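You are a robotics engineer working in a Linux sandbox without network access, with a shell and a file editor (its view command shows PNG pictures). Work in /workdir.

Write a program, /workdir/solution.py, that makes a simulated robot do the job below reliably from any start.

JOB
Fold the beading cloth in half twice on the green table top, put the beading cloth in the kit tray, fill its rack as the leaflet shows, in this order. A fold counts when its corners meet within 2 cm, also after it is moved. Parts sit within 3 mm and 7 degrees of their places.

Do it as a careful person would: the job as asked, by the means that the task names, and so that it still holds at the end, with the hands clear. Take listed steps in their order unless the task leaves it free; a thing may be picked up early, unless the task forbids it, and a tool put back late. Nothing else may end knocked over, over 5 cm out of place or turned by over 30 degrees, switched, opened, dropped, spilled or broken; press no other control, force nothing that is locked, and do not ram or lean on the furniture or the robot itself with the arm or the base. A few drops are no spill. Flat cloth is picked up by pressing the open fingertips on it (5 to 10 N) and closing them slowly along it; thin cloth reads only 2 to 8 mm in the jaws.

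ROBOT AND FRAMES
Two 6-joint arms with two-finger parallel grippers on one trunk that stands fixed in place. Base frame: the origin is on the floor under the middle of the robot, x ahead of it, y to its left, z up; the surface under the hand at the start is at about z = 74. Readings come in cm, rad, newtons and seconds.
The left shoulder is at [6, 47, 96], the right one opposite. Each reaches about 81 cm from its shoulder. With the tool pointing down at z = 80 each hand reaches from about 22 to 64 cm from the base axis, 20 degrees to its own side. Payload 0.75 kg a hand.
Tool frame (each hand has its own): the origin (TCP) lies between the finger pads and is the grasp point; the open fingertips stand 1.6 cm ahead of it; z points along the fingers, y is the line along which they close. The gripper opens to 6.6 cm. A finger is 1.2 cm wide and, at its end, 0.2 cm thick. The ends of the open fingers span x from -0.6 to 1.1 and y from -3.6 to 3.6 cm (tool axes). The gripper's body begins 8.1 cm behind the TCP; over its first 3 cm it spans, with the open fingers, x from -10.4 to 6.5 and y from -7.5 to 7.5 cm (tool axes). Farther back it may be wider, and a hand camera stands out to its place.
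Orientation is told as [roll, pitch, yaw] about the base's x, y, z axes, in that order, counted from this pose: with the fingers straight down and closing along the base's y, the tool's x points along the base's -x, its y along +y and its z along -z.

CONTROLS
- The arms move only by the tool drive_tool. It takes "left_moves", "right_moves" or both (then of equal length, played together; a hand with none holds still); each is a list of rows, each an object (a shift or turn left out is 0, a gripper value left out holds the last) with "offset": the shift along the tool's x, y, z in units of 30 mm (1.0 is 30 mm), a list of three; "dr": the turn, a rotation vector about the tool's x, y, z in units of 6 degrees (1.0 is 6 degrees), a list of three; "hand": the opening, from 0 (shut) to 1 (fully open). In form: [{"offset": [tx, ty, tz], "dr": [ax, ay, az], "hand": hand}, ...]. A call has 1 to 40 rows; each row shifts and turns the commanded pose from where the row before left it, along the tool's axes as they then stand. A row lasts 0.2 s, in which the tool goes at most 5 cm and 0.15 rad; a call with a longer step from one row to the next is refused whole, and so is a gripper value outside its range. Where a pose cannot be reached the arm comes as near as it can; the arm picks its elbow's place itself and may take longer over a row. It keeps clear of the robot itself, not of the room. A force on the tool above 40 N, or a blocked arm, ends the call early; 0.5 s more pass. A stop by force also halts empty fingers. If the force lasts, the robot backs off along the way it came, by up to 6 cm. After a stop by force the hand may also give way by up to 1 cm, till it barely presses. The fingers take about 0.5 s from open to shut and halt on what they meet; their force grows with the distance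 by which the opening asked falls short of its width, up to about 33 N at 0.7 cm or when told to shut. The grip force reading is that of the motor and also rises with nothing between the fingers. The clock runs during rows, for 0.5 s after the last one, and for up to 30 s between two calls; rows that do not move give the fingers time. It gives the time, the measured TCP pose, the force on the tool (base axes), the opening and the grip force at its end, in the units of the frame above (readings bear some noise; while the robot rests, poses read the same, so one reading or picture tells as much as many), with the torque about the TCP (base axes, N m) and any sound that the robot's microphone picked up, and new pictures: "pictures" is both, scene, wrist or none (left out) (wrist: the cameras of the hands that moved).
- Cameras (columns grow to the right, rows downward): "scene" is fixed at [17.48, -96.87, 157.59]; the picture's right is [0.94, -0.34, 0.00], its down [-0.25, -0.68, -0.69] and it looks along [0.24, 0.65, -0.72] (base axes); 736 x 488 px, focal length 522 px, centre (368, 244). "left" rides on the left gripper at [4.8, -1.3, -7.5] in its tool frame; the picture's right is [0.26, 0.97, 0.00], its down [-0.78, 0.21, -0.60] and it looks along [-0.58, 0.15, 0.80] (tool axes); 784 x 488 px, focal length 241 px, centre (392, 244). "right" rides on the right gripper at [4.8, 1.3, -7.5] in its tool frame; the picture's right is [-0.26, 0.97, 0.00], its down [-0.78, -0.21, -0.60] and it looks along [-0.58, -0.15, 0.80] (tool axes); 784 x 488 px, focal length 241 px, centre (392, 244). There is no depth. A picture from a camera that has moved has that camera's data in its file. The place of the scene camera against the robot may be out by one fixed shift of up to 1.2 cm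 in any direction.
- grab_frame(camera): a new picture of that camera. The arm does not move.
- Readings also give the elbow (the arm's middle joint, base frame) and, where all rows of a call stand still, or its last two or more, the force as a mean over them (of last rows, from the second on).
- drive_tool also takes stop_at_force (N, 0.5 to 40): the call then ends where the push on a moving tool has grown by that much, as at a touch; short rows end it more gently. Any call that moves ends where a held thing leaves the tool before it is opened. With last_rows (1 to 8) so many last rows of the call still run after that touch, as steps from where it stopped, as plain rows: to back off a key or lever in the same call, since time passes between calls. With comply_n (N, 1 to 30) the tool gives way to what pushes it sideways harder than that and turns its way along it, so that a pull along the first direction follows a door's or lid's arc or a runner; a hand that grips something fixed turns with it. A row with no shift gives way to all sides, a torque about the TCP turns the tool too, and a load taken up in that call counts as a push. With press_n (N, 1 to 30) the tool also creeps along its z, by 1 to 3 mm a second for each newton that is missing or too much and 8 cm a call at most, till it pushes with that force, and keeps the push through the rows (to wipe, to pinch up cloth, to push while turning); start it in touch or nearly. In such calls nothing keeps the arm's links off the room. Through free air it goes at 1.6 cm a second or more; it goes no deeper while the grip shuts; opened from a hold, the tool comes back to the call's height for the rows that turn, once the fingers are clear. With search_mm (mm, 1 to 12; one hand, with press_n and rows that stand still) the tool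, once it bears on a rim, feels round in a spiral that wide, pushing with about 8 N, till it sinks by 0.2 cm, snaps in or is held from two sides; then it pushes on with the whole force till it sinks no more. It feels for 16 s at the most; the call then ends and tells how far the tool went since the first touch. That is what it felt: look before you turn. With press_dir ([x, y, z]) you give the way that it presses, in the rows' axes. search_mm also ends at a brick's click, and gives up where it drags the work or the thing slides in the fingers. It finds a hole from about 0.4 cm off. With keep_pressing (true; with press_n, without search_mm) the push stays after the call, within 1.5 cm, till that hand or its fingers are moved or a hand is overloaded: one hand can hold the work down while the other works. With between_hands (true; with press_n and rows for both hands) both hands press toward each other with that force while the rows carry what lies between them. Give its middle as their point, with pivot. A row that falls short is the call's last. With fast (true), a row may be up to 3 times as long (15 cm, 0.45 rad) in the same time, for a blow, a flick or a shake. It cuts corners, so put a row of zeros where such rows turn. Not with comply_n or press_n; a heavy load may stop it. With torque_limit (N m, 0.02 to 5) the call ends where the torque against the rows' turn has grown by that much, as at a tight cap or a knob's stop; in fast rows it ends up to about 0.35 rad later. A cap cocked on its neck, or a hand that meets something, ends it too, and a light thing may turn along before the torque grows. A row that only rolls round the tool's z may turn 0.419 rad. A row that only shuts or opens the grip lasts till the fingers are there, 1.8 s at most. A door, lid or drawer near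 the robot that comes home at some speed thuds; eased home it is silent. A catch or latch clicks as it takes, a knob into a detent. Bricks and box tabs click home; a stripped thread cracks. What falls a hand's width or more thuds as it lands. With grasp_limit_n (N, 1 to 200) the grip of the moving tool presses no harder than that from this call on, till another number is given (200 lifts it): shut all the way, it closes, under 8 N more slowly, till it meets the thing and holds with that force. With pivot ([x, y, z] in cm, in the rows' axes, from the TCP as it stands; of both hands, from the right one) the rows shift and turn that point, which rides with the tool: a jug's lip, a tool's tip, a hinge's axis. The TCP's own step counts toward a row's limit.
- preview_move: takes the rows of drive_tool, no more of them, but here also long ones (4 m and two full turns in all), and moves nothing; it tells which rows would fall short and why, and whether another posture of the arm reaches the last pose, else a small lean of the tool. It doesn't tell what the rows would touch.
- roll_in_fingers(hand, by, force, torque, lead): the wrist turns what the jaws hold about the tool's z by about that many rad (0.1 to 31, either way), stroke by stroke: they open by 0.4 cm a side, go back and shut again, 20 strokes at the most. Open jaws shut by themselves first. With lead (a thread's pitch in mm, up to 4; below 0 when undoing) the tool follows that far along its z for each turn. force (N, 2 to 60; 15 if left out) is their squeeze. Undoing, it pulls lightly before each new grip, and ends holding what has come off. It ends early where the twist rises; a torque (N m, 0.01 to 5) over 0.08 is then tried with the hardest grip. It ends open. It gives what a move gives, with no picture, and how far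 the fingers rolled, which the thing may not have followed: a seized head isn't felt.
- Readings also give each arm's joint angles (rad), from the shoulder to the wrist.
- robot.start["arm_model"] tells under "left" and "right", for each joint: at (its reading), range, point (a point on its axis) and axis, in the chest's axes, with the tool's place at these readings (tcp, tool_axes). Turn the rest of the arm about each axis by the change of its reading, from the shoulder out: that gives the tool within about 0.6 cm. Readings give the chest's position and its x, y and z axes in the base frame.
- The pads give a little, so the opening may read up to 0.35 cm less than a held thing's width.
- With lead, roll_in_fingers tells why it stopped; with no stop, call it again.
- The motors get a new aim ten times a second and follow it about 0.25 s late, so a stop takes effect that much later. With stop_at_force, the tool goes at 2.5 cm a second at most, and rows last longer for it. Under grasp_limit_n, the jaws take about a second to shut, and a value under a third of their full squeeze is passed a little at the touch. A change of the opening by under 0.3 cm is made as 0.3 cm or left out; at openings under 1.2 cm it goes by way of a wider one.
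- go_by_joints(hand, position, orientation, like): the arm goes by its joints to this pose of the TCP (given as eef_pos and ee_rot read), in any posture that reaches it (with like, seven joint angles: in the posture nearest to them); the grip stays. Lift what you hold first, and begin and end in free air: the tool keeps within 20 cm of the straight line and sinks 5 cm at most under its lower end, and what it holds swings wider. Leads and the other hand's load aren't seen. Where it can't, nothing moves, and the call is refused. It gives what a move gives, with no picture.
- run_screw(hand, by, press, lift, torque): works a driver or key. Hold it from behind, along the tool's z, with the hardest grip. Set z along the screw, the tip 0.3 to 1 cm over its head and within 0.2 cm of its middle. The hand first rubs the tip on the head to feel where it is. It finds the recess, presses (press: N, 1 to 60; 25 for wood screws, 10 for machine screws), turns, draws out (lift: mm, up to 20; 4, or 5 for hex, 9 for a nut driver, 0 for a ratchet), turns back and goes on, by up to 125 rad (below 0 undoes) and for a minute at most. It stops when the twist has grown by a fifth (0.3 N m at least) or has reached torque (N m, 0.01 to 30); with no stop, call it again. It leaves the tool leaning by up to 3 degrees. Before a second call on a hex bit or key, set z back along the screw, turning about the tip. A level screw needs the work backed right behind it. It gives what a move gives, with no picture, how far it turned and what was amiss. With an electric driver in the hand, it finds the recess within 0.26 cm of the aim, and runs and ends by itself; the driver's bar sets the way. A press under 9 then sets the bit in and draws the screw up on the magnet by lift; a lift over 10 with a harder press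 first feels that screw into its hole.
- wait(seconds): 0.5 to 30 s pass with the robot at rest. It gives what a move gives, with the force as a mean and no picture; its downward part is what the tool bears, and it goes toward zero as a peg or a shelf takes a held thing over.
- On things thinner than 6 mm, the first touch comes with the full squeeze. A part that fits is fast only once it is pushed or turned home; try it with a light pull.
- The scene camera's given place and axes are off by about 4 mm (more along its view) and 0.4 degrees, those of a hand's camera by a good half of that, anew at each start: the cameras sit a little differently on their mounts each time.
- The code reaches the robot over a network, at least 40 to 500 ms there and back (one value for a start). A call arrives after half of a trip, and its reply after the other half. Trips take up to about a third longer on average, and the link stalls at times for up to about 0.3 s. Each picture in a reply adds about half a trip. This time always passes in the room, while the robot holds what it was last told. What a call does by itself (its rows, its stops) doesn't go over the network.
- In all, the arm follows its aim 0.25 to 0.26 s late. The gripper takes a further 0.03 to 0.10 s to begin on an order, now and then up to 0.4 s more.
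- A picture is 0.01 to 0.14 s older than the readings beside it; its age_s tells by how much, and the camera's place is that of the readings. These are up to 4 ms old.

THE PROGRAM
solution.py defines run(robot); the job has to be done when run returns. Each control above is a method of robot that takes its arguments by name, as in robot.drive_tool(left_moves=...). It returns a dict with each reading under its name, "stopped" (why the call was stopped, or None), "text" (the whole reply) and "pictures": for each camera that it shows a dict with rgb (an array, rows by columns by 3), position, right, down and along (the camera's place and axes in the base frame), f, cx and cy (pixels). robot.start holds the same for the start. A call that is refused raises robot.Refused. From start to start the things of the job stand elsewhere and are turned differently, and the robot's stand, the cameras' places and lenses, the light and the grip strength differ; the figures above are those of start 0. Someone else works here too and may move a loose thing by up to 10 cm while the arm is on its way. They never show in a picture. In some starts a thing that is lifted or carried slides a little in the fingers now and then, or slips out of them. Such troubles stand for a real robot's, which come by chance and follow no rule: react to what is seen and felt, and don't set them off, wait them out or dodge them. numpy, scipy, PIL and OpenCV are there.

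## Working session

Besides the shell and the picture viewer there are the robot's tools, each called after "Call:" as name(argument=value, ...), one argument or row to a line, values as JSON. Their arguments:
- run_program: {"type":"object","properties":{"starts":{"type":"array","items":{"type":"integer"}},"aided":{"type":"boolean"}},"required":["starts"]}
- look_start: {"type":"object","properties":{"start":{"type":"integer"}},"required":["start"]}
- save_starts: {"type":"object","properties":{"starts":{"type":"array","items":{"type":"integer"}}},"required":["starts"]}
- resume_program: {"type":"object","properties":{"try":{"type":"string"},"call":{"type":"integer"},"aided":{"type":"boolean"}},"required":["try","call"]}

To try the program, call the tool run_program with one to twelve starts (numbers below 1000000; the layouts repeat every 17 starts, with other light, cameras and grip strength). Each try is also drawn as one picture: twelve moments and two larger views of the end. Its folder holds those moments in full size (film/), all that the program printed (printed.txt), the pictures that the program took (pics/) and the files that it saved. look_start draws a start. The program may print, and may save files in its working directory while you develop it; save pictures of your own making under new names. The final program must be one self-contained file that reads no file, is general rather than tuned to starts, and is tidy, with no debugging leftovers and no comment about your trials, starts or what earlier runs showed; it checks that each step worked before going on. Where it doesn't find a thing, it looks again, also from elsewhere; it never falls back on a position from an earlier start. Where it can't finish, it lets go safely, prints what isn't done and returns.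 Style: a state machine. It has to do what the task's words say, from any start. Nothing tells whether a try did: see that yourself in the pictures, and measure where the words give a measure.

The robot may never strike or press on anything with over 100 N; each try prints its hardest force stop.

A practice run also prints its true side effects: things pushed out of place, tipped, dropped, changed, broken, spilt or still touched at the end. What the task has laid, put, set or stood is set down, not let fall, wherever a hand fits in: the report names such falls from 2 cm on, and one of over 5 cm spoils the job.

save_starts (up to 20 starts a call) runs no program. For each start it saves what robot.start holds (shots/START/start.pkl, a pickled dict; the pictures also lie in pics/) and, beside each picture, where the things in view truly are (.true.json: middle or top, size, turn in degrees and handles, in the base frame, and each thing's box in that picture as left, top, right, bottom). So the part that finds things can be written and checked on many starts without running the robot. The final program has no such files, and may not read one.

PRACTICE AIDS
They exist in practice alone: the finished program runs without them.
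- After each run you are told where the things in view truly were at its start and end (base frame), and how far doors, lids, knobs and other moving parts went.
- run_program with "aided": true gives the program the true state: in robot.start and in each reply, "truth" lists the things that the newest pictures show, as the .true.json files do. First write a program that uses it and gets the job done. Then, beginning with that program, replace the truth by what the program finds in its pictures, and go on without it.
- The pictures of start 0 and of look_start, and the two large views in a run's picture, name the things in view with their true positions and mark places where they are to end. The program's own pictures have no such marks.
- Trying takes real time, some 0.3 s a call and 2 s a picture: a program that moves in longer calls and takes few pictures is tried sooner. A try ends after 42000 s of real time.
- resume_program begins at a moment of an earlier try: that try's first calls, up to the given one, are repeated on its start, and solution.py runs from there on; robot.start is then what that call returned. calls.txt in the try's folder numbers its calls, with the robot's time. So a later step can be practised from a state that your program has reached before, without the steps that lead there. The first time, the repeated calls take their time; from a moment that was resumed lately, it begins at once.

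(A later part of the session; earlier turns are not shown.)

```bash
cd /workdir; cat src/a_base.py src/b_view.py
```

```text
"""Fold the beading cloth twice, lay it in the kit tray and fill the tray's rack.

The arms' readings are several degrees off, so each hand calibrates itself on
the edges of the table and the tray, and every grasp and insertion is guided
by the hand's own camera.  Lengths are in cm and in the base frame.
"""
from collections import Counter
from enum import Enum, auto
from functools import cached_property

import cv2
import numpy as np
from scipy.spatial.transform import Rotation
import pickle, time  #DBG
T0 = time.time()  #DBG
np.set_printoptions(precision=2, suppress=True, linewidth=170)  #DBG
def dbg(*a):  #DBG
    with open("log.txt", "a") as f:  #DBG
        print(*a, file=f)  #DBG

# ---------------------------------------------------------------- the robot

SIDES = ("left", "right")
SIGN = {"left": 1.0, "right": -1.0}
OTHER = {"left": "right", "right": "left"}
AHEAD, LEFT, UP = np.eye(3)
POINTING_DOWN = np.diag([-1.0, 1.0, -1.0])
UPPER_ARM, FOREARM, HAND = 30.58, 30.0, 19.97
JAW = 6.6  # widest opening
TIP = 1.65  # fingertips ahead of the TCP
PAD = np.array([0.25, 0.0, 0.8])  # the middle between the pads
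USUAL_POSTURE = [0.65, 0.3, 0.0, 1.4, 0.0, 1.45, 0.65]
PARKED = {side: (np.array([31.0, 29.0 * SIGN[side], 96.0]), POINTING_DOWN) for side in SIDES}

# The right hand's camera in its tool frame; the left one is its mirror image.
CAMERA_AT = np.array([4.76, 1.27, -7.52])
CAMERA_AXES = np.array([[-0.2555, 0.9668, 0.0], [-0.7756, -0.205, -0.597], [-0.5772, -0.1525, 0.8022]]).T

# The +y finger of a shut hand: its straight edges, and two hulls that cover it.
FINGER_EDGES = np.array([[[0.764, 0.063, 1.730], [1.310, 1.359, -1.068]],
                         [[-0.189, 0.012, 1.559], [-2.084, 0.532, -3.722]]])
FINGER_HULLS = (np.array([[0.76, 0.06, 1.75], [-0.19, 0.0, 1.58], [1.9, 2.5, -3.9], [-2.55, 0.6, -5.7],
                          [-2.0, 0.9, -6.0], [1.9, 0.6, -4.5], [-1.9, 2.4, -3.9]]),
                np.array([[2.3, 2.9, -4.2], [2.4, 1.9, -4.25], [2.95, 2.2, -5.07], [2.86, 2.5, -5.3],
                          [2.6, 2.65, -5.7], [2.1, 2.65, -7.0], [-2.0, 0.9, -6.0], [-2.0, 0.9, -9.0],
                          [-2.0, 2.9, -4.2]]))

# The undersides of the gripper's rail, camera and housing.
BODY_HULLS = tuple(np.array([[x, y, z] for x in xs for y in (-half, half)])
                   for xs, half, z in (((-3.5, 3.5), 7.5, -8.0), ((3.5, 6.5), 3.5, -7.0), ((-10.4, -3.5), 2.5, -10.0)))

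# --------------------------------------------------------------- the things

TABLE_Z = 74.0
TABLE_HALF = np.array([30.0, 60.0])

# The tray's frame starts at the middle of the rack's outer edge, x into the tray.
TRAY_LENGTH, TRAY_HALF, RACK_DEPTH = 32.0, 12.0, 8.0
RACK_Z, RIM_Z, TRAY_FLOOR_Z = TABLE_Z + 2.5, TABLE_Z + 2.1, TABLE_Z + 0.5
WELL, WELL_HALF = np.array([20.0, 0.0]), 11.3  # where the cloth goes
RACK_X, PIN_Y, PIN_Z = 3.53, -5.23, RACK_Z + 4.6
HOLES = {"red tube": (9.91, 1.25), "green tube": (6.02, 1.25), "blue tube": (2.135, 1.25),
         "needle case": (-1.555, 0.84), "wax": (-9.49, 1.79)}  # y and radius

# Each part's place (y, height of its foot, height of the way in), in the order of the leaflet's steps.
SEATS = {**{name: (HOLES[name][0], RACK_Z - 1.85, RACK_Z) for name in list(HOLES)[:4]},
         "purple bobbin": (PIN_Y, RACK_Z - 0.1, PIN_Z), "black bobbin": (PIN_Y, RACK_Z + 2.1, PIN_Z),
         "wax": (HOLES["wax"][0], RACK_Z - 1.85, RACK_Z)}

# Each part's height and its sections (from, to, radius, look).
SHAPES = {**{f"{colour} tube": (6.4, ((0.23, 5.23, 1.1, f"{colour} beads"), (5.23, 6.3, 1.22, colour)))
             for colour in ("red", "green", "blue")},
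          "needle case": (6.5, ((0.28, 6.3, 0.775, "brown"),)),
          **{f"{colour} bobbin": (2.2, ((0.26, 1.8, 1.37, colour), (1.8, 2.18, 1.35, "white")))
             for colour in ("purple", "black")},
          "wax": (3.4, ((0.15, 3.23, 1.73, "yellow"),)),
          "pin": (4.6, ((0.0, 4.6, 0.35, "brown"),))}

CLOTH_SIDE = 32.3


class Trouble(Exception):
    """A step did not work out and the job cannot go on."""


class Interrupted(Exception):
    """A move was cut short, or a held thing has left the fingers: time to look again."""


# ----------------------------------------------------------------- geometry

def norm(v):
    return np.linalg.norm(v, axis=-1)


def unit(v):
    v = np.asarray(v, float)
    return v / np.maximum(norm(v), 1e-9)[..., None]


def turn(vector):
    return Rotation.from_rotvec(vector).as_matrix()


def turn_between(a, b):
    """Rotation vector, in the outer frame, that takes orientation a to b."""
    return Rotation.from_matrix(b @ a.T).as_rotvec()


def turn_onto(a, b):
    """The least rotation that takes direction a to b."""
    return turn(unit(np.cross(a, b)) * np.arccos(np.clip(a @ b, -1, 1)))


def heading(v):
    return float(np.arctan2(v[1], v[0]))


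def toward(angle):
    return np.array([np.cos(angle), np.sin(angle), 0.0])


def wrap(angle, period=2 * np.pi):
    return (angle + period / 2) % period - period / 2


def at_height(p, z):
    return np.array([p[0], p[1], z], float)


def attitude(yaw, lean=0.0, lean_to=0.0):
    """Tool axes with this yaw, the fingers leaning from straight down toward heading lean_to."""
    return turn(np.cross(toward(lean_to), UP) * lean) @ turn(UP * yaw) @ POINTING_DOWN


def circle(centre, radius, axis=UP, count=24):
    """Points and tangents of a circle that runs anticlockwise about its axis."""
    u = unit(np.cross([0.31, 0.95, 0.02], axis))
    v = np.cross(axis, u)
    a = np.linspace(0, 2 * np.pi, count, endpoint=False)[:, None]
    return centre + radius * (np.cos(a) * u + np.sin(a) * v), np.cos(a) * v - np.sin(a) * u


def segment(a, b, count):
    """Points and tangents along a straight edge."""
    a, b = np.asarray(a, float), np.asarray(b, float)
    t = (np.arange(count)[:, None] + 0.5) / count
    return a + t * (b - a), np.tile(unit(b - a), (count, 1))


def from_frame(frame, points):
    """Points given in a frame (x, y, yaw) on the table, as seen in the base frame."""
    return np.asarray(points, float) @ turn(UP * frame[2]).T + [frame[0], frame[1], 0.0]


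def into_frame(frame, points):
    return (np.asarray(points, float) - [frame[0], frame[1], 0.0]) @ turn(UP * frame[2])


def shoulder(side):
    return np.array([6.0, 47.0 * SIGN[side], 96.0])


def stretch(side, p, R):
    """Distance from shoulder to wrist that this tool pose needs."""
    return float(norm(p - R[:, 2] * HAND - shoulder(side)))


def reaching(side, tip, R, axis, most=57.5):
    """A pose with the fingertips at tip, leaning about axis just enough to be in reach."""
    for angle in np.radians(np.arange(0, 61, 2)):
        poses = [(tip - Q[:, 2] * TIP, Q) for Q in (turn(axis * s * angle) @ R for s in (1, -1))]
        best = min(poses, key=lambda pose: stretch(side, *pose))
        if stretch(side, *best) < most:
            break
    return best


def arm_joints(side, p, R):
    """Axes and places of the six joints for a tool pose."""
    base, wrist = shoulder(side), p - R[:, 2] * HAND
    across = unit(np.cross(UP, wrist - base))
    span = min(stretch(side, p, R), UPPER_ARM + FOREARM - 0.01)
    rise = np.arccos((UPPER_ARM ** 2 + span ** 2 - FOREARM ** 2) / (2 * UPPER_ARM * span))
    elbow = base + UPPER_ARM * turn(-across * rise) @ unit(wrist - base)
    forearm = unit(wrist - elbow)
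    axes = [UP, across, across, forearm, unit(np.cross(forearm, R[:, 2])), R[:, 2]]
    return np.array(axes), np.array([base, base, elbow, wrist, wrist, wrist])


def wrist_is_easy(side, p, R):
    """Whether this tool pose keeps the wrist clear of its straight, singular posture and of its stops."""
    _, across, _, forearm, bend, _ = arm_joints(side, p, R)[0]
    return -0.45 < forearm @ R[:, 2] < 0.93 and bend @ across > -0.3 and bend @ R[:, 1] > -0.6


def project(points, centre, axes, lens):
    q = (np.asarray(points, float) - centre) @ axes
    return q[..., :2] / np.maximum(q[..., 2:], 0.3) * lens[0] + lens[1:]


def robust_fit(misfit, x, mean, precision, scale, rounds=4):
    """Gauss-Newton on misfit(x) with Cauchy weights and a Gaussian prior.

    Returns x and the information that the misfits alone hold about it.
    """
    information = np.zeros_like(precision)
    for _ in range(rounds):
        e = misfit(x)
        J = np.array([misfit(x + d) - e for d in np.eye(len(x)) * 1e-5]).T / 1e-5
        w = 1.0 / (scale ** 2 + e ** 2)
        information = J.T @ (J * w[:, None])
        x = x - np.linalg.solve(information + precision, J.T @ (e * w) + precision @ (x - mean))
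    return x, information


# ----------------------------------------------------------------- pictures

def sample(image, uv):
    """Bilinear samples of an image at an array of pixel positions."""
    uv = np.asarray(uv, np.float32)
    flat = uv.reshape(uv.shape[0], -1, 2)
    out = cv2.remap(image, flat[..., 0], flat[..., 1], cv2.INTER_LINEAR, borderMode=cv2.BORDER_REPLICATE)
    return out.reshape(uv.shape[:-1] + image.shape[2:])


def scan(image, uv, normal, reach):
    """Find the steepest rise of an image along each normal, within reach pixels.

    For a colour image it is the steepest change.  Returns offsets and strengths.
    """
    reach = np.broadcast_to(reach, len(uv))[:, None]
    far = np.ceil(reach.max()) + 1.5
    s = np.arange(-far, far + 0.1, 0.5)
    along = normal[:, None, ::-1] * [-1, 1]
    line = uv[:, None] + normal[:, None] * s[None, :, None]
    profile = sum(sample(image, line + k * along) for k in (-1, 0, 1)) / 3
    rise, s = profile[:, 4:] - profile[:, :-4], s[2:-2]
    if rise.ndim == 3:
        rise = norm(rise)
    best = np.argmax(rise * (1 - 0.4 * (s / reach) ** 2) * (abs(s) <= reach), axis=1).clip(1, len(s) - 2)
    a, b, c = (rise[np.arange(len(uv)), best + k] for k in (-1, 0, 1))
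    shift = np.clip(0.5 * (a - c) / np.minimum(a - 2 * b + c, -1e-6), -1, 1)
    return s[best] + 0.5 * shift, b * ((b >= a) & (b >= c))


def commonest_green(red, blue):
    """The commonest greenish colour under any colour cast; colours are log ratios of red and blue to green."""
    steps = np.arange(-0.5, 0.3, 0.01)
    counts = np.histogram2d(red, blue, (steps, steps), weights=np.exp(-((red + blue + 0.3) / 0.12) ** 2))[0]
    i, j = np.unravel_index(cv2.GaussianBlur(counts, (0, 0), 1.5).argmax(), counts.shape)
    return steps[i], steps[j]


class View:
    """A picture with its camera's pose and its colours measured against the table's green."""

    def __init__(self, picture, green=None):
        self.lens = np.array([picture["f"], picture["cx"] - 0.5, picture["cy"] - 0.5])
        self.centre = np.array(picture["position"], float)
        self.axes = np.array([picture["right"], picture["down"], picture["along"]], float).T
        self.rgb = cv2.GaussianBlur(picture["rgb"].astype(np.float32), (0, 0), 0.7)
        log = np.log(self.rgb + 10)
        red, blue = log[..., 0] - log[..., 1], log[..., 2] - log[..., 1]
        lit = self.rgb[..., 1] > 70
        green = green or commonest_green(red[lit], blue[lit])
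        for width in (0.1, 0.05):
            table = (abs(red - green[0]) < 0.7 * width) & (abs(blue - green[1]) < width) & lit
            if table.sum() > 3000:
                green = (float(np.median(red[table])), float(np.median(blue[table])))
        self.green = green
        self.level = float(np.median(self.rgb[..., 1][table])) if table.sum() > 3000 else 170.0
        self.glare = np.clip((self.rgb[..., 0] - 244) / 9, 0, 1)  # where the red is clipped, it is truly stronger
        self.red, self.blue, self.light = red - green[0] + 0.12 * self.glare, blue - green[1], log.mean(axis=2)
        self.tint = np.minimum(np.hypot(self.red, 0.7 * self.blue), 0.2)
        self.blind = np.zeros(red.shape, np.uint8)
        self.slid = False  # whether the held part shows elsewhere than before
        self.rack_fit, self.tray_share = 0, 0.0  # how many hole edges, and what share of the tray's, were found

    def pixel(self, points):
        return project(points, self.centre, self.axes, self.lens)

    def on_plane(self, uv, z):
        """Where the rays of these pixels meet the level plane at height z."""
        uv = np.asarray(uv, float)
        ray = np.concatenate([(uv - self.lens[1:]) / self.lens[0], np.ones(uv.shape[:-1] + (1,))], -1) @ self.axes.T
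        return self.centre + ray * (z - self.centre[2]) / np.minimum(ray[..., 2:], -1e-3)

    def open_at(self, uv):
        """Which pixels lie in the picture and clear of the fingers."""
        u, v = np.round(uv[..., 0]).astype(int), np.round(uv[..., 1]).astype(int)
        rows, columns = self.blind.shape
        inside = (u > 2) & (u < columns - 3) & (v > 2) & (v < rows - 3)
        return inside & (self.blind[v.clip(0, rows - 1), u.clip(0, columns - 1)] == 0)

    def sees(self, points):
        return self.open_at(self.pixel(points)) & ((points - self.centre) @ self.axes[:, 2] > 1.5)

    def edge_normals(self, points, tangents):
        """Pixels of edge points and the normals to their left in the picture."""
        uv = self.pixel(points)
        along = unit(self.pixel(points + 0.01 * tangents) - uv)
        return uv, along[:, ::-1] * [1, -1]

    def from_above(self, image, grid):
        """An image resampled at a grid of points, and where the grid is in sight."""
        return sample(image.astype(np.float32), self.pixel(grid)), self.sees(grid)

    def is_table(self):
        return (self.tint < 0.075) & (self.rgb[..., 1] > 0.25 * self.level)

    def is_cloth(self):
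        """Orange that is deeper than the tray's wood; a sheen on the cloth lowers the bar for bright pixels."""
        r, b = self.red, self.blue
        orange, depth = (r > 0.33) & (b < -0.2 + 0.11 * self.glare) & (r + b < 0.55) & (r + b > -0.2), r - b
        body = cv2.erode((orange & (depth > 0.6)).astype(np.uint8), np.ones((9, 9), np.uint8)) > 0
        usual = np.median(depth[body]) if body.sum() > 500 else 1.25
        return orange & (depth > np.where(self.rgb[..., 0] < 0.9 * self.level, 0.78, 0.445 + 0.22 * usual - 0.08 * self.glare))

    def is_wood(self):
        r, b = self.red, self.blue
        return (r > 0.085) & (r < 0.4) & (b < 0.08 + 0.08 * self.glare) & (self.rgb[..., 1] > 0.4 * self.level)

    @cached_property
    def looks(self):
        """For each look that a part can have: 1 where a pixel has it, down to -1 where it has not."""
        r, b = self.red, self.blue
        bright = np.log((self.rgb.max(axis=2) + 10) / (self.level + 10))
        shade, ochre = self.is_table() & (bright < -0.2), (r > 0.08) & (r < 0.42 + 0.12 * self.glare)
        tests = {  # the plain colour, then what a glint or the glass makes of it
            "red": ((r > 0.62) & (b > -0.12), (r > 0.28) & (b > 0.05) & (b < 0.3)),
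            "green": ((r < -0.25) & (b < -0.12) & (bright > -0.8), (r < -0.09) & (b < -0.02)),
            "blue": ((b > 0.38) & (r < 0.05) & (bright > -0.8), (b > 0.3) & (r < 0.05)),
            "purple": ((r > 0.18) & (b > 0.3), False),
            "yellow": ((b < -0.3) & ochre, (b < -0.17) & ochre & (bright > 0)),
            "white": ((r > 0.05) & (r < 0.2 + 0.09 * self.glare) & (b > 0.02) & (b < 0.25) & (bright > -0.7)
                      | (self.rgb.min(axis=2) > 235), False),
            "black": ((bright < -1.0) & (abs(r) < 0.2) & (abs(b) < 0.22), False),
            "brown": ((r > 0.08) & (r < 0.6) & (b > -0.4) & (b < 0.17) & (bright < -0.3),
                      (r > 0.12) & (r < 0.6) & (abs(b) < 0.17) & (bright < 0.05)),
            "red beads": ((r > 0.06) & (abs(b) < 0.25), False),
            "green beads": ((r < -0.05) & (b < -0.03), False),
            "blue beads": ((b > 0.05) & (r < 0.06), False)}
        looks = {}
        for look, (plain, faint) in tests.items():
            mirrors = shade & (look == "brown" or look.endswith("beads"))
            looks[look] = np.select([plain, faint & ~plain, mirrors], [1.0, 0.5, -0.15], -1.0).astype(np.float32)
        return looks


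def level_grid(low, high, cell, z):
    """Points of a level grid, rows along x and columns along y."""
    x, y = np.meshgrid(np.arange(low[0], high[0], cell), np.arange(low[1], high[1], cell), indexing="ij")
    return np.stack([x, y, np.full(x.shape, z)], axis=-1)


def place_finger(points, opening, sign):
    return (points + [0.0, opening / 2, 0.0]) * [1.0, sign, 1.0]


def mounted_camera(side, error):
    """A hand camera's place and axes in the tool frame, given the error of its mount."""
    mirror = np.array([1.0, -SIGN[side], 1.0])
    axes = mirror[:, None] * CAMERA_AXES * [mirror[1], 1.0, 1.0]
    return CAMERA_AT * mirror + error[:3], turn(error[3:]) @ Rotation.from_matrix(axes).as_matrix()


def fit_mount(side, shots):
    """The error of a camera's mount, from the finger edges in (view, opening) pairs."""
    error = np.zeros(6)
    precision = np.diag(np.array([0.2, 0.2, 0.2, 0.003, 0.003, 0.003]) ** -2.0)
    for reach in (14, 9, 5, 3, 2):
        found = []
        for view, opening in shots:
            view.centre, view.axes = mounted_camera(side, error)
            for sign in (1, -1):
                edges = place_finger(FINGER_EDGES, opening, sign)
                for a, b in (*edges, edges[:, 0]):
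                    points, tangents = segment(a, b, int(3 + 4 * norm(b - a)))
                    uv, normal = view.edge_normals(points, tangents)
                    normal *= np.sign(normal[0] @ (uv[0] - view.pixel(edges.mean(axis=(0, 1)))))
                    offset, strength = scan(np.log(view.rgb.mean(axis=2) + 40), uv, normal, reach)
                    found.append(np.hstack([points, uv + normal * offset[:, None], normal])[strength > 0.15])
        points, uv, normal = np.split(np.vstack(found), [3, 5], axis=1)
        error, _ = robust_fit(
            lambda e: ((project(points, *mounted_camera(side, e), shots[0][0].lens) - uv) * normal).sum(axis=1),
            error, np.zeros(6), precision, reach / 4)
    return error
```

```bash
cd /workdir; cat src/c_world.py src/d_rig.py src/e_cloth.py
```

```text
# -------------------------------------------------------------- calibration

class World:
    """Kalman filter over both arms' errors and the poses of the table and the tray."""

    ARM_SPREAD = np.array([0.045] * 6 + [0.008] * 4 + [0.4] * 3 + [0.25] * 9)
    PLAY = np.array([0.12, 0.12, 0.1, 0.004, 0.004, 0.004])  # what no model of the arm foretells

    def __init__(self):
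        n = len(self.ARM_SPREAD)
        self.slots = {"left": slice(0, n), "right": slice(n, 2 * n)}
        self.state = np.zeros(2 * n + 6)
        self.spread = np.diag(np.r_[self.ARM_SPREAD, self.ARM_SPREAD, 4.0, 4.0, 0.06, 1.0, 1.0, 0.04] ** 2)
        self.mount = {side: mounted_camera(side, np.zeros(6)) for side in SIDES}
        self.table_found = self.tray_found = False
        self.filled = set()  # the parts that sit in the rack
        self.rest = {side: np.zeros(6) for side in SIDES}  # the play that each hand's last picture showed
        for side in SIDES:  # the TCP is known to be read nearly right
            A = np.zeros((3, len(self.state)))
            A[:, self.slots[side]] = self.error_terms(side, np.array([40.0, 20.0 * SIGN[side], 85.0]), attitude(0))[:3]
            gain = self.spread @ A.T @ np.linalg.inv(A @ self.spread @ A.T + 0.5 ** 2 * np.eye(3))
            self.spread -= gain @ A @ self.spread

    @property
    def table(self):
        return self.state[-6:-3]

    @property
    def tray(self):
        return self.state[-3:]

    @staticmethod
    def error_terms(side, p, R):
        """How joint offsets, sag and a smooth position error shift and turn the tool."""
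        axes, places = arm_joints(side, p, R)
        joints = np.vstack([np.cross(axes, p - places).T, axes.T])
        weight = p - 10 * R[:, 2] - 4 * R[:, 0]
        load = (np.cross(weight - places, -UP) * axes).sum(axis=1) / [1, 45, 30, 5, 5, 1]
        where = (p - [40.0, 20.0 * SIGN[side], 85.0]) / 20
        field = np.kron(np.r_[1.0, where], np.eye(3))
        return np.hstack([joints, (joints * load)[:, 1:5], np.vstack([field, 0 * field])])

    def error(self, side, p, R):
        return self.error_terms(side, p, R) @ self.state[self.slots[side]] + self.rest[side]

    def true_pose(self, side, p, R):
        e = self.error(side, p, R)
        return p + e[:3], turn(e[3:]) @ R

    def read_pose(self, side, p, R):
        """The reading at which the tool truly has this pose."""
        q, Q = p, R
        for _ in range(2):
            e = self.error(side, q, Q)
            q, Q = p - e[:3], turn(-e[3:]) @ R
        return q, Q

    def camera(self, side, p, R):
        centre, axes = self.mount[side]
        return p + R @ centre, R @ axes

    def on_table(self, points, margin=0.0):
        return (abs(into_frame(self.table, points)[..., :2]) < TABLE_HALF - margin).all(axis=-1)

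    def in_tray(self, points, margin=0.0):
        local = into_frame(self.tray, points)
        return (abs(local[..., 0] - TRAY_LENGTH / 2) < TRAY_LENGTH / 2 + margin) & (abs(local[..., 1]) < TRAY_HALF + margin)

    def floor(self, points):
        """The height of what lies under points: the table, the rack, the tray's rim or its floor."""
        local = into_frame(self.tray, points)
        well = (abs(local[..., :2] - WELL) < WELL_HALF).all(axis=-1)
        return np.select([~self.in_tray(points), well, local[..., 0] < RACK_DEPTH], [TABLE_Z, TRAY_FLOOR_Z, RACK_Z], RIM_Z)

    def set_tray(self, pose):
        self.state[-3:] = pose
        self.spread[-3:, :] = self.spread[:, -3:] = 0.0
        self.spread[-3:, -3:] = np.diag([0.7, 0.7, 0.025]) ** 2
        self.tray_found = True

    def doubt_tray(self, shift):
        """Allow for the tray having slid by about this much."""
        self.spread[-3:, -3:] += np.diag([shift, shift, shift / 25]) ** 2

    def seat(self, name):
        """A part as it sits in its place."""
        return Part(name, from_frame(self.tray, [RACK_X, *SEATS[name][:2]]))

    def on_rack(self):
        """All that stands up from the rack."""
        pin = Part("pin", from_frame(self.tray, [RACK_X, PIN_Y, RACK_Z]))
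        return [pin] + [self.seat(name) for name in self.filled] if self.tray_found else []

    def edges(self, view):
        """Known edges as (kind, points, tangents) in their own frames, outside to the left."""
        (x, y), z = TABLE_HALF, TABLE_Z - 0.1
        eye = into_frame(self.table, view.centre)
        out = [("table", *segment((-x, y, z), (x, y, z), 50)), ("table", *segment((x, -y, z), (-x, -y, z), 50)),
               ("seam", *segment((x, y, z), (x, -y, z), 80))]
        if eye[0] > -x:
            out.append(("table", *segment((-x, -y, z), (-x, y, z), 120)))
        if self.tray_found:
            eye, w = into_frame(self.tray, view.centre), TRAY_HALF
            near = RACK_Z if eye[0] > 0 else TABLE_Z
            out.append(("tray", *segment((0, -w, near), (0, w, near), 30)))
            for s in (1, -1):
                if s * eye[1] < w:
                    for a, b, top in ((0, RACK_DEPTH, RACK_Z), (RACK_DEPTH + 1, TRAY_LENGTH, RIM_Z)):
                        out.append(("tray", *segment(*[(a, s * w, top), (b, s * w, top)][::s], int(b - a))))
            for name, (y, radius) in HOLES.items():
                if name not in self.filled:
                    points, tangents = circle(np.array([RACK_X, y, RACK_Z]), radius)
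                    out.append(("hole", points, -tangents))
        return out

    def locate(self, side, view, p, R, learn):
        """Fit a picture's true tool pose to the known edges; view.tool gets it, and the calibration may learn from it."""
        A = np.zeros((12, len(self.state)))
        A[:6, self.slots[side]] = self.error_terms(side, p, R)
        A[6:, -6:] = np.eye(6)
        mean = A @ self.state
        prior = A @ self.spread @ A.T + np.diag(np.r_[self.PLAY, np.zeros(6)] ** 2)
        precision = np.linalg.inv(prior)

        def pixels(z, points, on_tray):
            placed = np.where(on_tray[:, None], from_frame(z[9:], points), from_frame(z[6:9], points))
            return project(placed, *self.camera(side, p + z[:3], turn(z[3:6]) @ R), view.lens)

        def settle(z):
            view.tool = (p + z[:3], turn(z[3:6]) @ R)
            view.centre, view.axes = self.camera(side, *view.tool)

        z, spread, information = mean, prior, np.zeros((12, 12))
        settle(z)
        edges = self.edges(view)
        kinds = np.concatenate([[kind] * len(points) for kind, points, _ in edges])
        points, tangents = (np.vstack([edge[k] for edge in edges]) for k in (1, 2))
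        on_tray = (kinds == "tray") | (kinds == "hole")
        for least in (4.0, 4.0, 3.0, 2.5, 2.0):
            uv = pixels(z, points, on_tray)
            normal = unit(pixels(z, points + 0.01 * tangents, on_tray) - uv)[:, ::-1] * [1, -1]
            J = np.array([((pixels(z + d, points, on_tray) - uv) * normal).sum(axis=1) for d in np.eye(12) * 1e-5]).T / 1e-5
            reach = least + 3 * np.sqrt(((J @ spread) * J).sum(axis=1))
            placed = np.where(on_tray[:, None], from_frame(z[9:], points), from_frame(z[6:9], points))
            span = view.lens[0] / norm(placed - view.centre)
            usable = view.sees(placed) & (reach < np.where(kinds == "hole", 1.3 * span, np.where(on_tray, 45, 150)))
            found, hit = self.find_edges(view, kinds, uv, normal, np.minimum(reach, 70), usable)
            if hit.sum() < 12:
                break
            scale = np.maximum(reach[hit] / 4, 0.7)
            for shrink in (2.0, 1.0, 0.5):
                z, information = robust_fit(
                    lambda x: ((pixels(x, points[hit], on_tray[hit]) - found[hit]) * normal[hit]).sum(axis=1),
                    z, mean, precision, np.maximum(scale * shrink, 0.7), rounds=2)
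            information *= 0.25  # neighbouring edge points share their errors
            spread = np.linalg.inv(precision + 0.3 * information)
            settle(z)
            close = hit & (abs(((pixels(z, points, on_tray) - found) * normal).sum(axis=1)) < 1.2)
            view.rack_fit = int((close & (kinds == "hole")).sum())
            view.tray_share = (close & on_tray).sum() / max((view.sees(placed) & on_tray).sum(), 1)
            view.fit = (int(close.sum()), int(hit.sum()), int(usable.sum()), found[close], found[hit & ~close])  #DBG
        view.z, view.info, view.surprise = z, information, z - mean  #DBG
        if learn:
            gain = self.spread @ A.T @ precision
            self.state = self.state + gain @ (z - mean)
            self.spread = self.spread - gain @ (prior - np.linalg.inv(precision + information)) @ gain.T
            self.rest[side] = z[:6] - A[:6] @ self.state

    @staticmethod
    def find_edges(view, kinds, uv, normal, reach, usable):
        """Search across each edge for the change of colour that belongs to its kind."""
        found, hit = uv.copy(), np.zeros(len(uv), bool)
        looks = {"table": (view.tint, 0.035), "seam": (view.blue.clip(0, 0.3), 0.045),
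                 "tray": (-view.red.clip(0, 0.25), 0.04), "hole": (view.light, 0.15)}
        table, cloth = view.is_table().astype(np.float32), view.is_cloth().astype(np.float32)
        for kind, (image, least) in looks.items():
            i = np.flatnonzero(usable & (kinds == kind))
            if len(i) == 0:
                continue
            offset, strength = scan(image, uv[i], normal[i], reach[i])
            found[i] = uv[i] + normal[i] * offset[:, None]
            aside = (2.5 if kind == "hole" else 4.0) * normal[i]
            inner, outer = found[i] - aside, found[i] + aside
            good = (strength > least) & view.open_at(inner) & view.open_at(outer)
            good &= (sample(cloth, inner) < 0.5) | (kind == "hole")
            if kind == "table":
                good &= (sample(table, inner) > 0.5) & (sample(table, outer) < 0.5) & (sample(cloth, outer) < 0.5)
                good &= sample(view.rgb[..., 1], outer) < 248
            elif kind == "seam":
                good &= (sample(table, inner) > 0.5) & (sample(view.blue, outer) > 0.12) & (sample(view.red, outer) < 0.04)
            elif kind == "tray":
                good &= sample(view.red, outer) < 0.07
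            else:
                good &= sample(view.is_wood().astype(np.float32), outer) + (sample(view.rgb[..., 1], outer) > 240) > 0.5
            hit[i] = good
        return found, hit

    def find_table(self, views):
        """Lay the table's rectangle over the green that the pictures show."""
        cell = 1.0
        grid = level_grid((-30, -130), (150, 130), cell, TABLE_Z)
        votes = np.zeros(grid.shape[:2], np.float32)
        for view in views:
            green, seen = view.from_above(view.is_table(), grid)
            unclear = (view.rgb.max(axis=2) < 0.35 * view.level) | (view.rgb[..., 1] > 248) | view.is_cloth()
            votes += seen * (green - 0.15 * (1 - green) * (1 - view.from_above(unclear, grid)[0]))
        size = np.round(2 * TABLE_HALF / cell).astype(int)
        score = cv2.boxFilter(votes, -1, (int(size[1]), int(size[0])), normalize=False, borderType=cv2.BORDER_CONSTANT)
        if score.max() < 400:
            return False
        best = score > score.max() - 10
        self.state[-6:-3] = np.r_[grid[best].mean(axis=0)[:2], 0.0]
        self.table_found = True
        return True

    def search_tray(self, views):
        """The poses at which the tray's outline best covers the wood on the table, the likeliest first."""
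        cell, peaks, poses = 0.4, [], []
        local = level_grid((-3, -TRAY_HALF - 3), (TRAY_LENGTH + 3, TRAY_HALF + 3), cell, RIM_Z)
        inside = (abs(local[..., 0] - TRAY_LENGTH / 2) < TRAY_LENGTH / 2) & (abs(local[..., 1]) < TRAY_HALF)
        template = np.where(inside, 1.0, -1.5).astype(np.float32)
        for y, radius in HOLES.values():
            template[np.hypot(local[..., 0] - RACK_X, local[..., 1] - y) < radius] = -3.0
        wood = [(view.is_wood() & (view.rgb[..., 0] > 0.8 * view.level)) * 1.0 - view.is_table() for view in views]
        for yaw in self.table[2] + np.radians(np.arange(-24, 25, 2)):
            grid = from_frame((*self.table[:2], yaw), level_grid((-40, -68), (40, 68), cell, RIM_Z))
            votes = np.mean([np.multiply(*view.from_above(image, grid)) for view, image in zip(views, wood)], axis=0)
            score = cv2.matchTemplate(votes * self.on_table(grid), template, cv2.TM_CCORR) * cell ** 2
            for i, j in np.argwhere((score == cv2.dilate(score, np.ones((41, 41), np.uint8))) & (score > 60)):
                peaks.append((score[i, j], np.r_[(grid[i, j] - turn(UP * yaw) @ local[0, 0])[:2], yaw]))
        for score, pose in sorted(peaks, key=lambda peak: -peak[0]):
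            if all(norm((pose - other)[:2]) > 10 for other in poses):
                poses.append(pose)
                dbg("tray score", round(score), pose)  #DBG
        return poses[:4]

# ------------------------------------------------------------------- motion

class Rig:
    """Both arms, moved in true poses, and their calibrated cameras."""

    def __init__(self, robot):
        self.robot, self.reply, self.world = robot, robot.start, World()
        self.green = dict.fromkeys(SIDES)  # the table's colour in each hand's camera
        self.aim = {side: self.reading(side) for side in SIDES}  # the commanded poses, as read
        self.held = dict.fromkeys(SIDES)  # the part in each hand, in the tool frame
        self.calls = 0  #DBG
        self.truth = robot.start.get("truth")  #DBG

    def reading(self, side):
        R = Rotation.from_euler("xyz", self.reply[side + "_ee_rot"]).as_matrix() @ POINTING_DOWN
        return np.array(self.reply[side + "_eef_pos"]), R

    def pose(self, side):
        return self.world.true_pose(side, *self.reading(side))

    def tip(self, side):
        p, R = self.pose(side)
        return p + R[:, 2] * TIP

    def opening(self, side):
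        return self.reply[side + "_opening"]

    def row_axes(self, side, direction):
        """A true direction in the axes of the hand's rows."""
        p, R = self.pose(side)
        (a, Q), (b, _) = (self.world.read_pose(side, q, R) for q in (p, p + direction))
        return Q.T @ (b - a)

    def catch_up(self, *sides):
        """Count further moves from where the hands have got to, so that their sag is made up for."""
        for side in sides:
            self.aim[side] = self.reading(side)

    def drive(self, rows, **options):
        """Play each side's rows; returns why the arms stopped early, or None."""
        count = max(len(r) for r in rows.values())
        for first in range(0, count, 40):
            chunk = {side: (r + [{}] * (count - len(r)))[first:first + 40] for side, r in rows.items()}
            extras = {key: value for key, value in options.items() if key != "pictures" or first + 40 >= count}
            self.reply = self.robot.drive_tool(**{side + "_moves": r for side, r in chunk.items()}, **extras)
            stopped = self.reply["stopped"]
            for side, played in chunk.items():
                p, R = self.aim[side]
                for row in played:
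                    p, R = p + R @ row.get("offset", (0, 0, 0)) * 3, R @ turn(np.radians(row.get("dr", (0, 0, 0))) * 6)
                q, Q = self.reading(side)
                behind = max(norm(p - q), 15 * norm(turn_between(Q, R)))
                self.aim[side] = (q, Q) if stopped or "press_n" in options or behind > 2.5 else (p, R)
                if behind > 4.0 and "press_n" not in options:
                    stopped = stopped or f"the {side} arm fell short"
                    dbg("SHORT", side, p - q, np.degrees(turn_between(Q, R)), self.reply[side + "_joint angles"], self.reply["text"][:300].replace("\n", " "))  #DBG
            [dbg("REACH", count, l[:200]) for l in self.reply["text"].split("\n") if "out of reach" in l or "short" in l]  #DBG
            self.calls += 1  #DBG
            self.truth = self.reply.get("truth") or self.truth  #DBG
            dbg(f"  [{self.calls}] t{self.reply['t']} w{time.time() - T0:.0f} n{count}", *[f"{s[0]} {self.pose(s)[0]} {np.degrees(self.pose(s)[1][2, 1]):.2f} F{self.reply[s + '_wrist_force'][2]} T{(self.pose(s)[1].T @ self.reply[s + '_torque'])[0]:.2f} o{self.opening(s)} g{self.reply[s + '_gripper_force']}" for s in rows], *options.keys(), self.reply["stopped"] or "")  #DBG
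            for side, part in self.held.items():
                if part and self.opening(side) < part.radius:
                    self.held[side] = None
                    raise Interrupted(f"the {part.name} has slipped out")
            if stopped:
                break
        return stopped

    def rows(self, ways, step=3.5, jaw=None, swing=0.14):
        """Rows that take the hands together through their lists of true poses.

        A pose may have the jaws' opening as a third item; jaw sets it at once.
        """
        rows = {side: [] for side in ways}
        now = {side: self.aim[side] for side in ways}
        width = {side: self.opening(side) for side in ways}
        for stage in zip(*ways.values()):
            goals = {side: self.world.read_pose(side, *pose[:2]) for side, pose in zip(ways, stage)}
            legs = {side: (p - now[side][0], now[side][1].T @ turn_between(now[side][1], R)) for side, (p, R) in goals.items()}
            count = int(max(np.ceil(max(norm(d) / step, norm(w) / min(swing, 0.05 * step), 1)) for d, w in legs.values()))
            for (side, (d, w)), pose in zip(legs.items(), stage):
                for i in range(count):
                    R = now[side][1] @ turn(w * i / count)
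                    row = {"offset": (R.T @ d / count / 3).tolist(), "dr": (np.degrees(w) / count / 6).tolist()}
                    if len(pose) > 2:
                        row["hand"] = float(np.clip(np.interp(i + 1, [0, count], [width[side], pose[2]]) / JAW, 0, 1))
                    elif jaw is not None:
                        row["hand"] = float(np.clip(jaw / JAW, 0, 1))
                    rows[side].append(row)
                width[side] = pose[2] if len(pose) > 2 else width[side]
            now = goals
        return rows

    def move(self, ways, step=3.5, jaw=None, rest=0, **options):
        stopped = self.drive({side: r + [{}] * rest for side, r in self.rows(ways, step, jaw).items()}, **options)
        if stopped:
            raise Interrupted(stopped)

    def can_move(self, ways):
        """Whether the arms could follow these ways; nothing moves."""
        rows = self.rows(ways, step=9.0, swing=0.35)
        try:
            text = self.robot.preview_move(**{side + "_moves": r for side, r in rows.items()})["text"]
        except self.robot.Refused:
            dbg("PREVIEW refused")  #DBG
            return False
        dbg("PREVIEW", text[:230].replace("\n", " "))  #DBG
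        return "fall short" not in text

    def untangle(self, side):
        """Park an arm by its joints if its wrist has flipped over or is near a stop."""
        *_, roll, bend, twist = self.reply[side + "_joint angles"]
        if abs(roll) > 1.9 or bend < 0.3 or abs(twist) > 2.95:
            p, R = self.world.read_pose(side, *PARKED[side])
            angles = Rotation.from_matrix(R @ POINTING_DOWN).as_euler("xyz")
            self.reply = self.robot.go_by_joints(hand=side, position=p.tolist(), orientation=angles.tolist(), like=USUAL_POSTURE)
            self.catch_up(side)
            self.calls += 1; dbg("UNTANGLED", side, self.pose(side)[0], self.reply[side + "_joint angles"], self.reply["text"][:200].replace("\n", " "))  #DBG

    def jaws(self, side, width, **options):
        return self.drive({side: [{"hand": float(np.clip(width / JAW, 0, 1))}] * 2}, **options)

    def press(self, rows, force, **options):
        """Play each side's rows, or so many still ones, while the hands press straight down."""
        down = np.mean([self.row_axes(side, -UP) for side in rows], axis=0)
        rows = {side: [{}] * r if isinstance(r, int) else r for side, r in rows.items()}
        return self.drive(rows, press_n=force, press_dir=unit(down).tolist(), **options)

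    @staticmethod
    def backed_off(side, p, R, rise):
        """A pose a little above this one, from which every joint comes down the same way."""
        axes, places = arm_joints(side, p, R)
        J = np.vstack([np.cross(axes, p - places).T, axes.T])
        back = np.linalg.lstsq(J, np.r_[UP * rise, 0, 0, 0], rcond=1e-3)[0]
        back[[1, 2, 4]] = np.where(back[[1, 2, 4]] < 0, -1, 1) * np.maximum(abs(back[[1, 2, 4]]), 0.018)
        back[[0, 3, 5]] = 0.014, -0.025, 0.03
        d, w = np.split(J @ back, 2)
        return p + d, turn(w) @ R

    def settle(self, goals, within=0.15, tries=4, rise=1.0, **options):
        """Bring the hands exactly to their true poses; returns whether they are there.

        Each try comes down the same way, so friction holds the joints back
        alike and even a very small correction is followed.
        """
        for _ in range(tries):
            backs = {side: self.backed_off(side, p, R, rise) for side, (p, R) in goals.items()}
            ways = {side: [backs[side], backs[side], goal, goal, goal] for side, goal in goals.items()}
            self.move(ways, step=2.5, **options)
            self.catch_up(*goals)
            dbg("     settle", {s[0]: (p - self.pose(s)[0], np.degrees(turn_between(self.pose(s)[1], R))) for s, (p, R) in goals.items()})  #DBG
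            goals = {side: (p, R) for side, (p, R) in goals.items()
                     if max(norm(p - self.pose(side)[0]), 20 * norm(turn_between(self.pose(side)[1], R))) > within}
            if not goals:
                return True
        return False

    def view(self, side, refit=True, learn=True):
        """The hand's picture in the last reply, with the held part and the hand's pose fitted to it."""
        if side not in self.reply["pictures"]:
            raise Interrupted("no picture came")
        view = View(self.reply["pictures"][side], self.green[side] if self.world.table_found else None)
        self.green[side] = view.green
        view.centre, view.axes = self.world.mount[side]
        for sign in (1, -1):
            for hull in FINGER_HULLS:
                outline = np.round(view.pixel(place_finger(hull, self.opening(side), sign))).astype(np.int32)
                cv2.fillConvexPoly(view.blind, cv2.convexHull(outline), 1)
        view.blind = cv2.dilate(view.blind, np.ones((5, 5), np.uint8))
        fingers = np.packbits(view.blind)  #DBG
        if self.held[side]:
            view.slid = not self.held[side].trace(view) > (0.85 if refit else 0.45) * self.held[side].score > 0
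            dbg("     held?", "%.2f of %.2f" % (self.held[side].trace(view), self.held[side].score))  #DBG
            if view.slid and refit:
                self.held[side] = in_the_jaws(self.held[side], view)
            self.held[side].cover(view, 0.08)
        view.tool = self.pose(side)
        view.centre, view.axes = self.world.camera(side, *view.tool)
        if self.world.table_found:
            blind = view.blind.copy()
            for part in self.world.on_rack():
                part.cover(view, 0.25)
            self.world.locate(side, view, *self.reading(side), learn)
            view.blind = blind
            dbg("     view", side, getattr(view, "fit", [0] * 3)[:3], view.rack_fit, "%.2f" % view.tray_share, view.surprise[:3], np.degrees(view.surprise[3:6]), view.surprise[9:])  #DBG
        pickle.dump(dict(side=side, pic=self.reply["pictures"][side], centre=view.centre, axes=view.axes, tool=view.tool, blind=fingers, opening=self.opening(side), reading=self.reading(side), truth=self.truth, world=self.world.__dict__, held=self.held[side] and self.held[side].__dict__, fit=getattr(view, "fit", None)), open(f"v{self.calls:03d}_{side}.pkl", "wb"))  #DBG
        return view

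    def look(self, ways, **options):
        """Move, come to rest and return each moved hand's view."""
        self.move(ways, pictures="wrist", **{"rest": 2, **options})
        return {side: self.view(side) for side in ways}

# -------------------------------------------------------------------- cloth

class Cloth:
    """The cloth's outline on a level surface, put together from some pictures.

    Its corners run near left, near right, far right, far left.
    """

    CELL = 0.15

    def __init__(self, views, centre, z=TABLE_Z + 0.1, span=42.0):
        grid = level_grid(centre[:2] - span, centre[:2] + span, self.CELL, z)
        orange, weight = np.zeros((2,) + grid.shape[:2], np.float32)
        for view in views:
            value, seen = view.from_above(view.is_cloth(), grid)
            dark, _ = view.from_above(view.rgb.max(axis=2) < 0.22 * view.level, grid)
            sharpness = seen * (dark < 0.1) * ((view.centre[2] - z) / norm(grid - view.centre) ** 2) ** 4
            orange += value * sharpness
            weight += sharpness
        mask = cv2.morphologyEx((orange > 0.5 * weight).astype(np.uint8), cv2.MORPH_CLOSE, np.ones((7, 7), np.uint8))
        mask = cv2.morphologyEx(mask, cv2.MORPH_OPEN, np.ones((3, 3), np.uint8))
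        outlines = cv2.findContours(mask, cv2.RETR_EXTERNAL, cv2.CHAIN_APPROX_NONE)[0]
        outline = max(outlines, key=cv2.contourArea, default=np.zeros((1, 1, 2), np.int32))
        self.area = cv2.contourArea(outline) * self.CELL ** 2
        j, i = outline[:, 0].T
        self.edge = grid[i, j]
        self.clear = cv2.erode((weight > 0).astype(np.uint8), np.ones((7, 7), np.uint8))[i, j] > 0
        self.mask, self.grid = mask, grid  #DBG
        yaw = wrap(-np.radians(cv2.minAreaRect(outline)[2]), np.pi / 2)
        self.ahead, self.left = toward(yaw), toward(yaw + np.pi / 2)
        found = [self.corner(a * self.ahead, b * self.left) for a, b in ((-1, 1), (-1, -1), (1, -1), (1, 1))]
        self.corners, self.sure = (np.array(column) for column in zip(*found))
        self.centre = self.corners.mean(axis=0)
        self.size = np.array([np.ptp(self.edge @ self.ahead), np.ptp(self.edge @ self.left)])

    @property
    def folds(self):
        """How often the cloth is folded, going by its outline; None where that is unclear."""
        for folds, sides in enumerate(((1.0, 1.0), (0.5, 1.0), (0.5, 0.5))):
            due = CLOTH_SIDE * np.array(sides)
            if (abs(np.sort(self.size) - due) < 2.0 + 0.08 * due).all() and self.area > 0.78 * due.prod():
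                return folds
        return None

    @property
    def neat(self):
        """Whether it is a packet from which no layer juts out."""
        return self.folds == 2 and self.area < 1.07 * (CLOTH_SIDE / 2) ** 2

    def tucked(self, side):
        """How much shorter than it should be the open cloth's left or right edge looks."""
        near = SIDES.index(side)
        return CLOTH_SIDE - norm(self.corners[3 - near] - self.corners[near])

    def ear(self, view):
        """Which corner of a packet lies turned back, so that its border lines run crooked: near, far or None."""
        local = level_grid((0.5, 0.5), (14.0, 14.0), 0.1, 0.0)
        grid = self.corners[0] + local[..., :1] * self.ahead - local[..., 1:2] * self.left
        pale, seen = view.from_above(np.log(view.rgb[..., 2] + 10), grid)
        line = (cv2.morphologyEx(pale, cv2.MORPH_TOPHAT, np.ones((9, 9), np.uint8)) > 0.3) & seen
        for corner, band in (("near", line[:70, 48:].T), ("far", line[45:, 3:125])):
            rows = np.flatnonzero(band.any(axis=1))
            if len(rows) > 20:
                inmost = band[rows, ::-1].argmax(axis=1)
                astray = abs(inmost - np.polyval(np.polyfit(rows, inmost, 2), rows)) > 4
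                if astray.sum() > 3 or rows[-1] - len(rows) > 6:
                    return corner
        return None

    def corner(self, a, b):
        """The corner between the edges that face a and b, and whether both are in plain sight there."""
        tip = self.edge[np.argmax(self.edge @ (a + b))]
        u, v = (self.edge - tip) @ a, (self.edge - tip) @ b
        lines = []
        for across, along in ((u, v), (v, u)):
            near = self.clear & (along < -0.5) & (along > -4.0) & (abs(across) < -0.6 * along)
            if near.sum() < 12:
                return tip, False
            lines.append(np.polyfit(along[near], across[near], 1))
        shift = np.linalg.solve([[1.0, -lines[0][0]], [-lines[1][0], 1.0]], [lines[0][1], lines[1][1]])
        return (tip + shift[0] * a + shift[1] * b, True) if norm(shift) < 0.8 else (tip, False)

    def rim(self, through, direction):
        """Where the line through a point leaves the cloth in this direction."""
        off = abs((self.edge - through) @ np.cross(UP, direction))
        return through + direction * ((self.edge[off < off.min() + 1.0] - through) @ direction).max()
```

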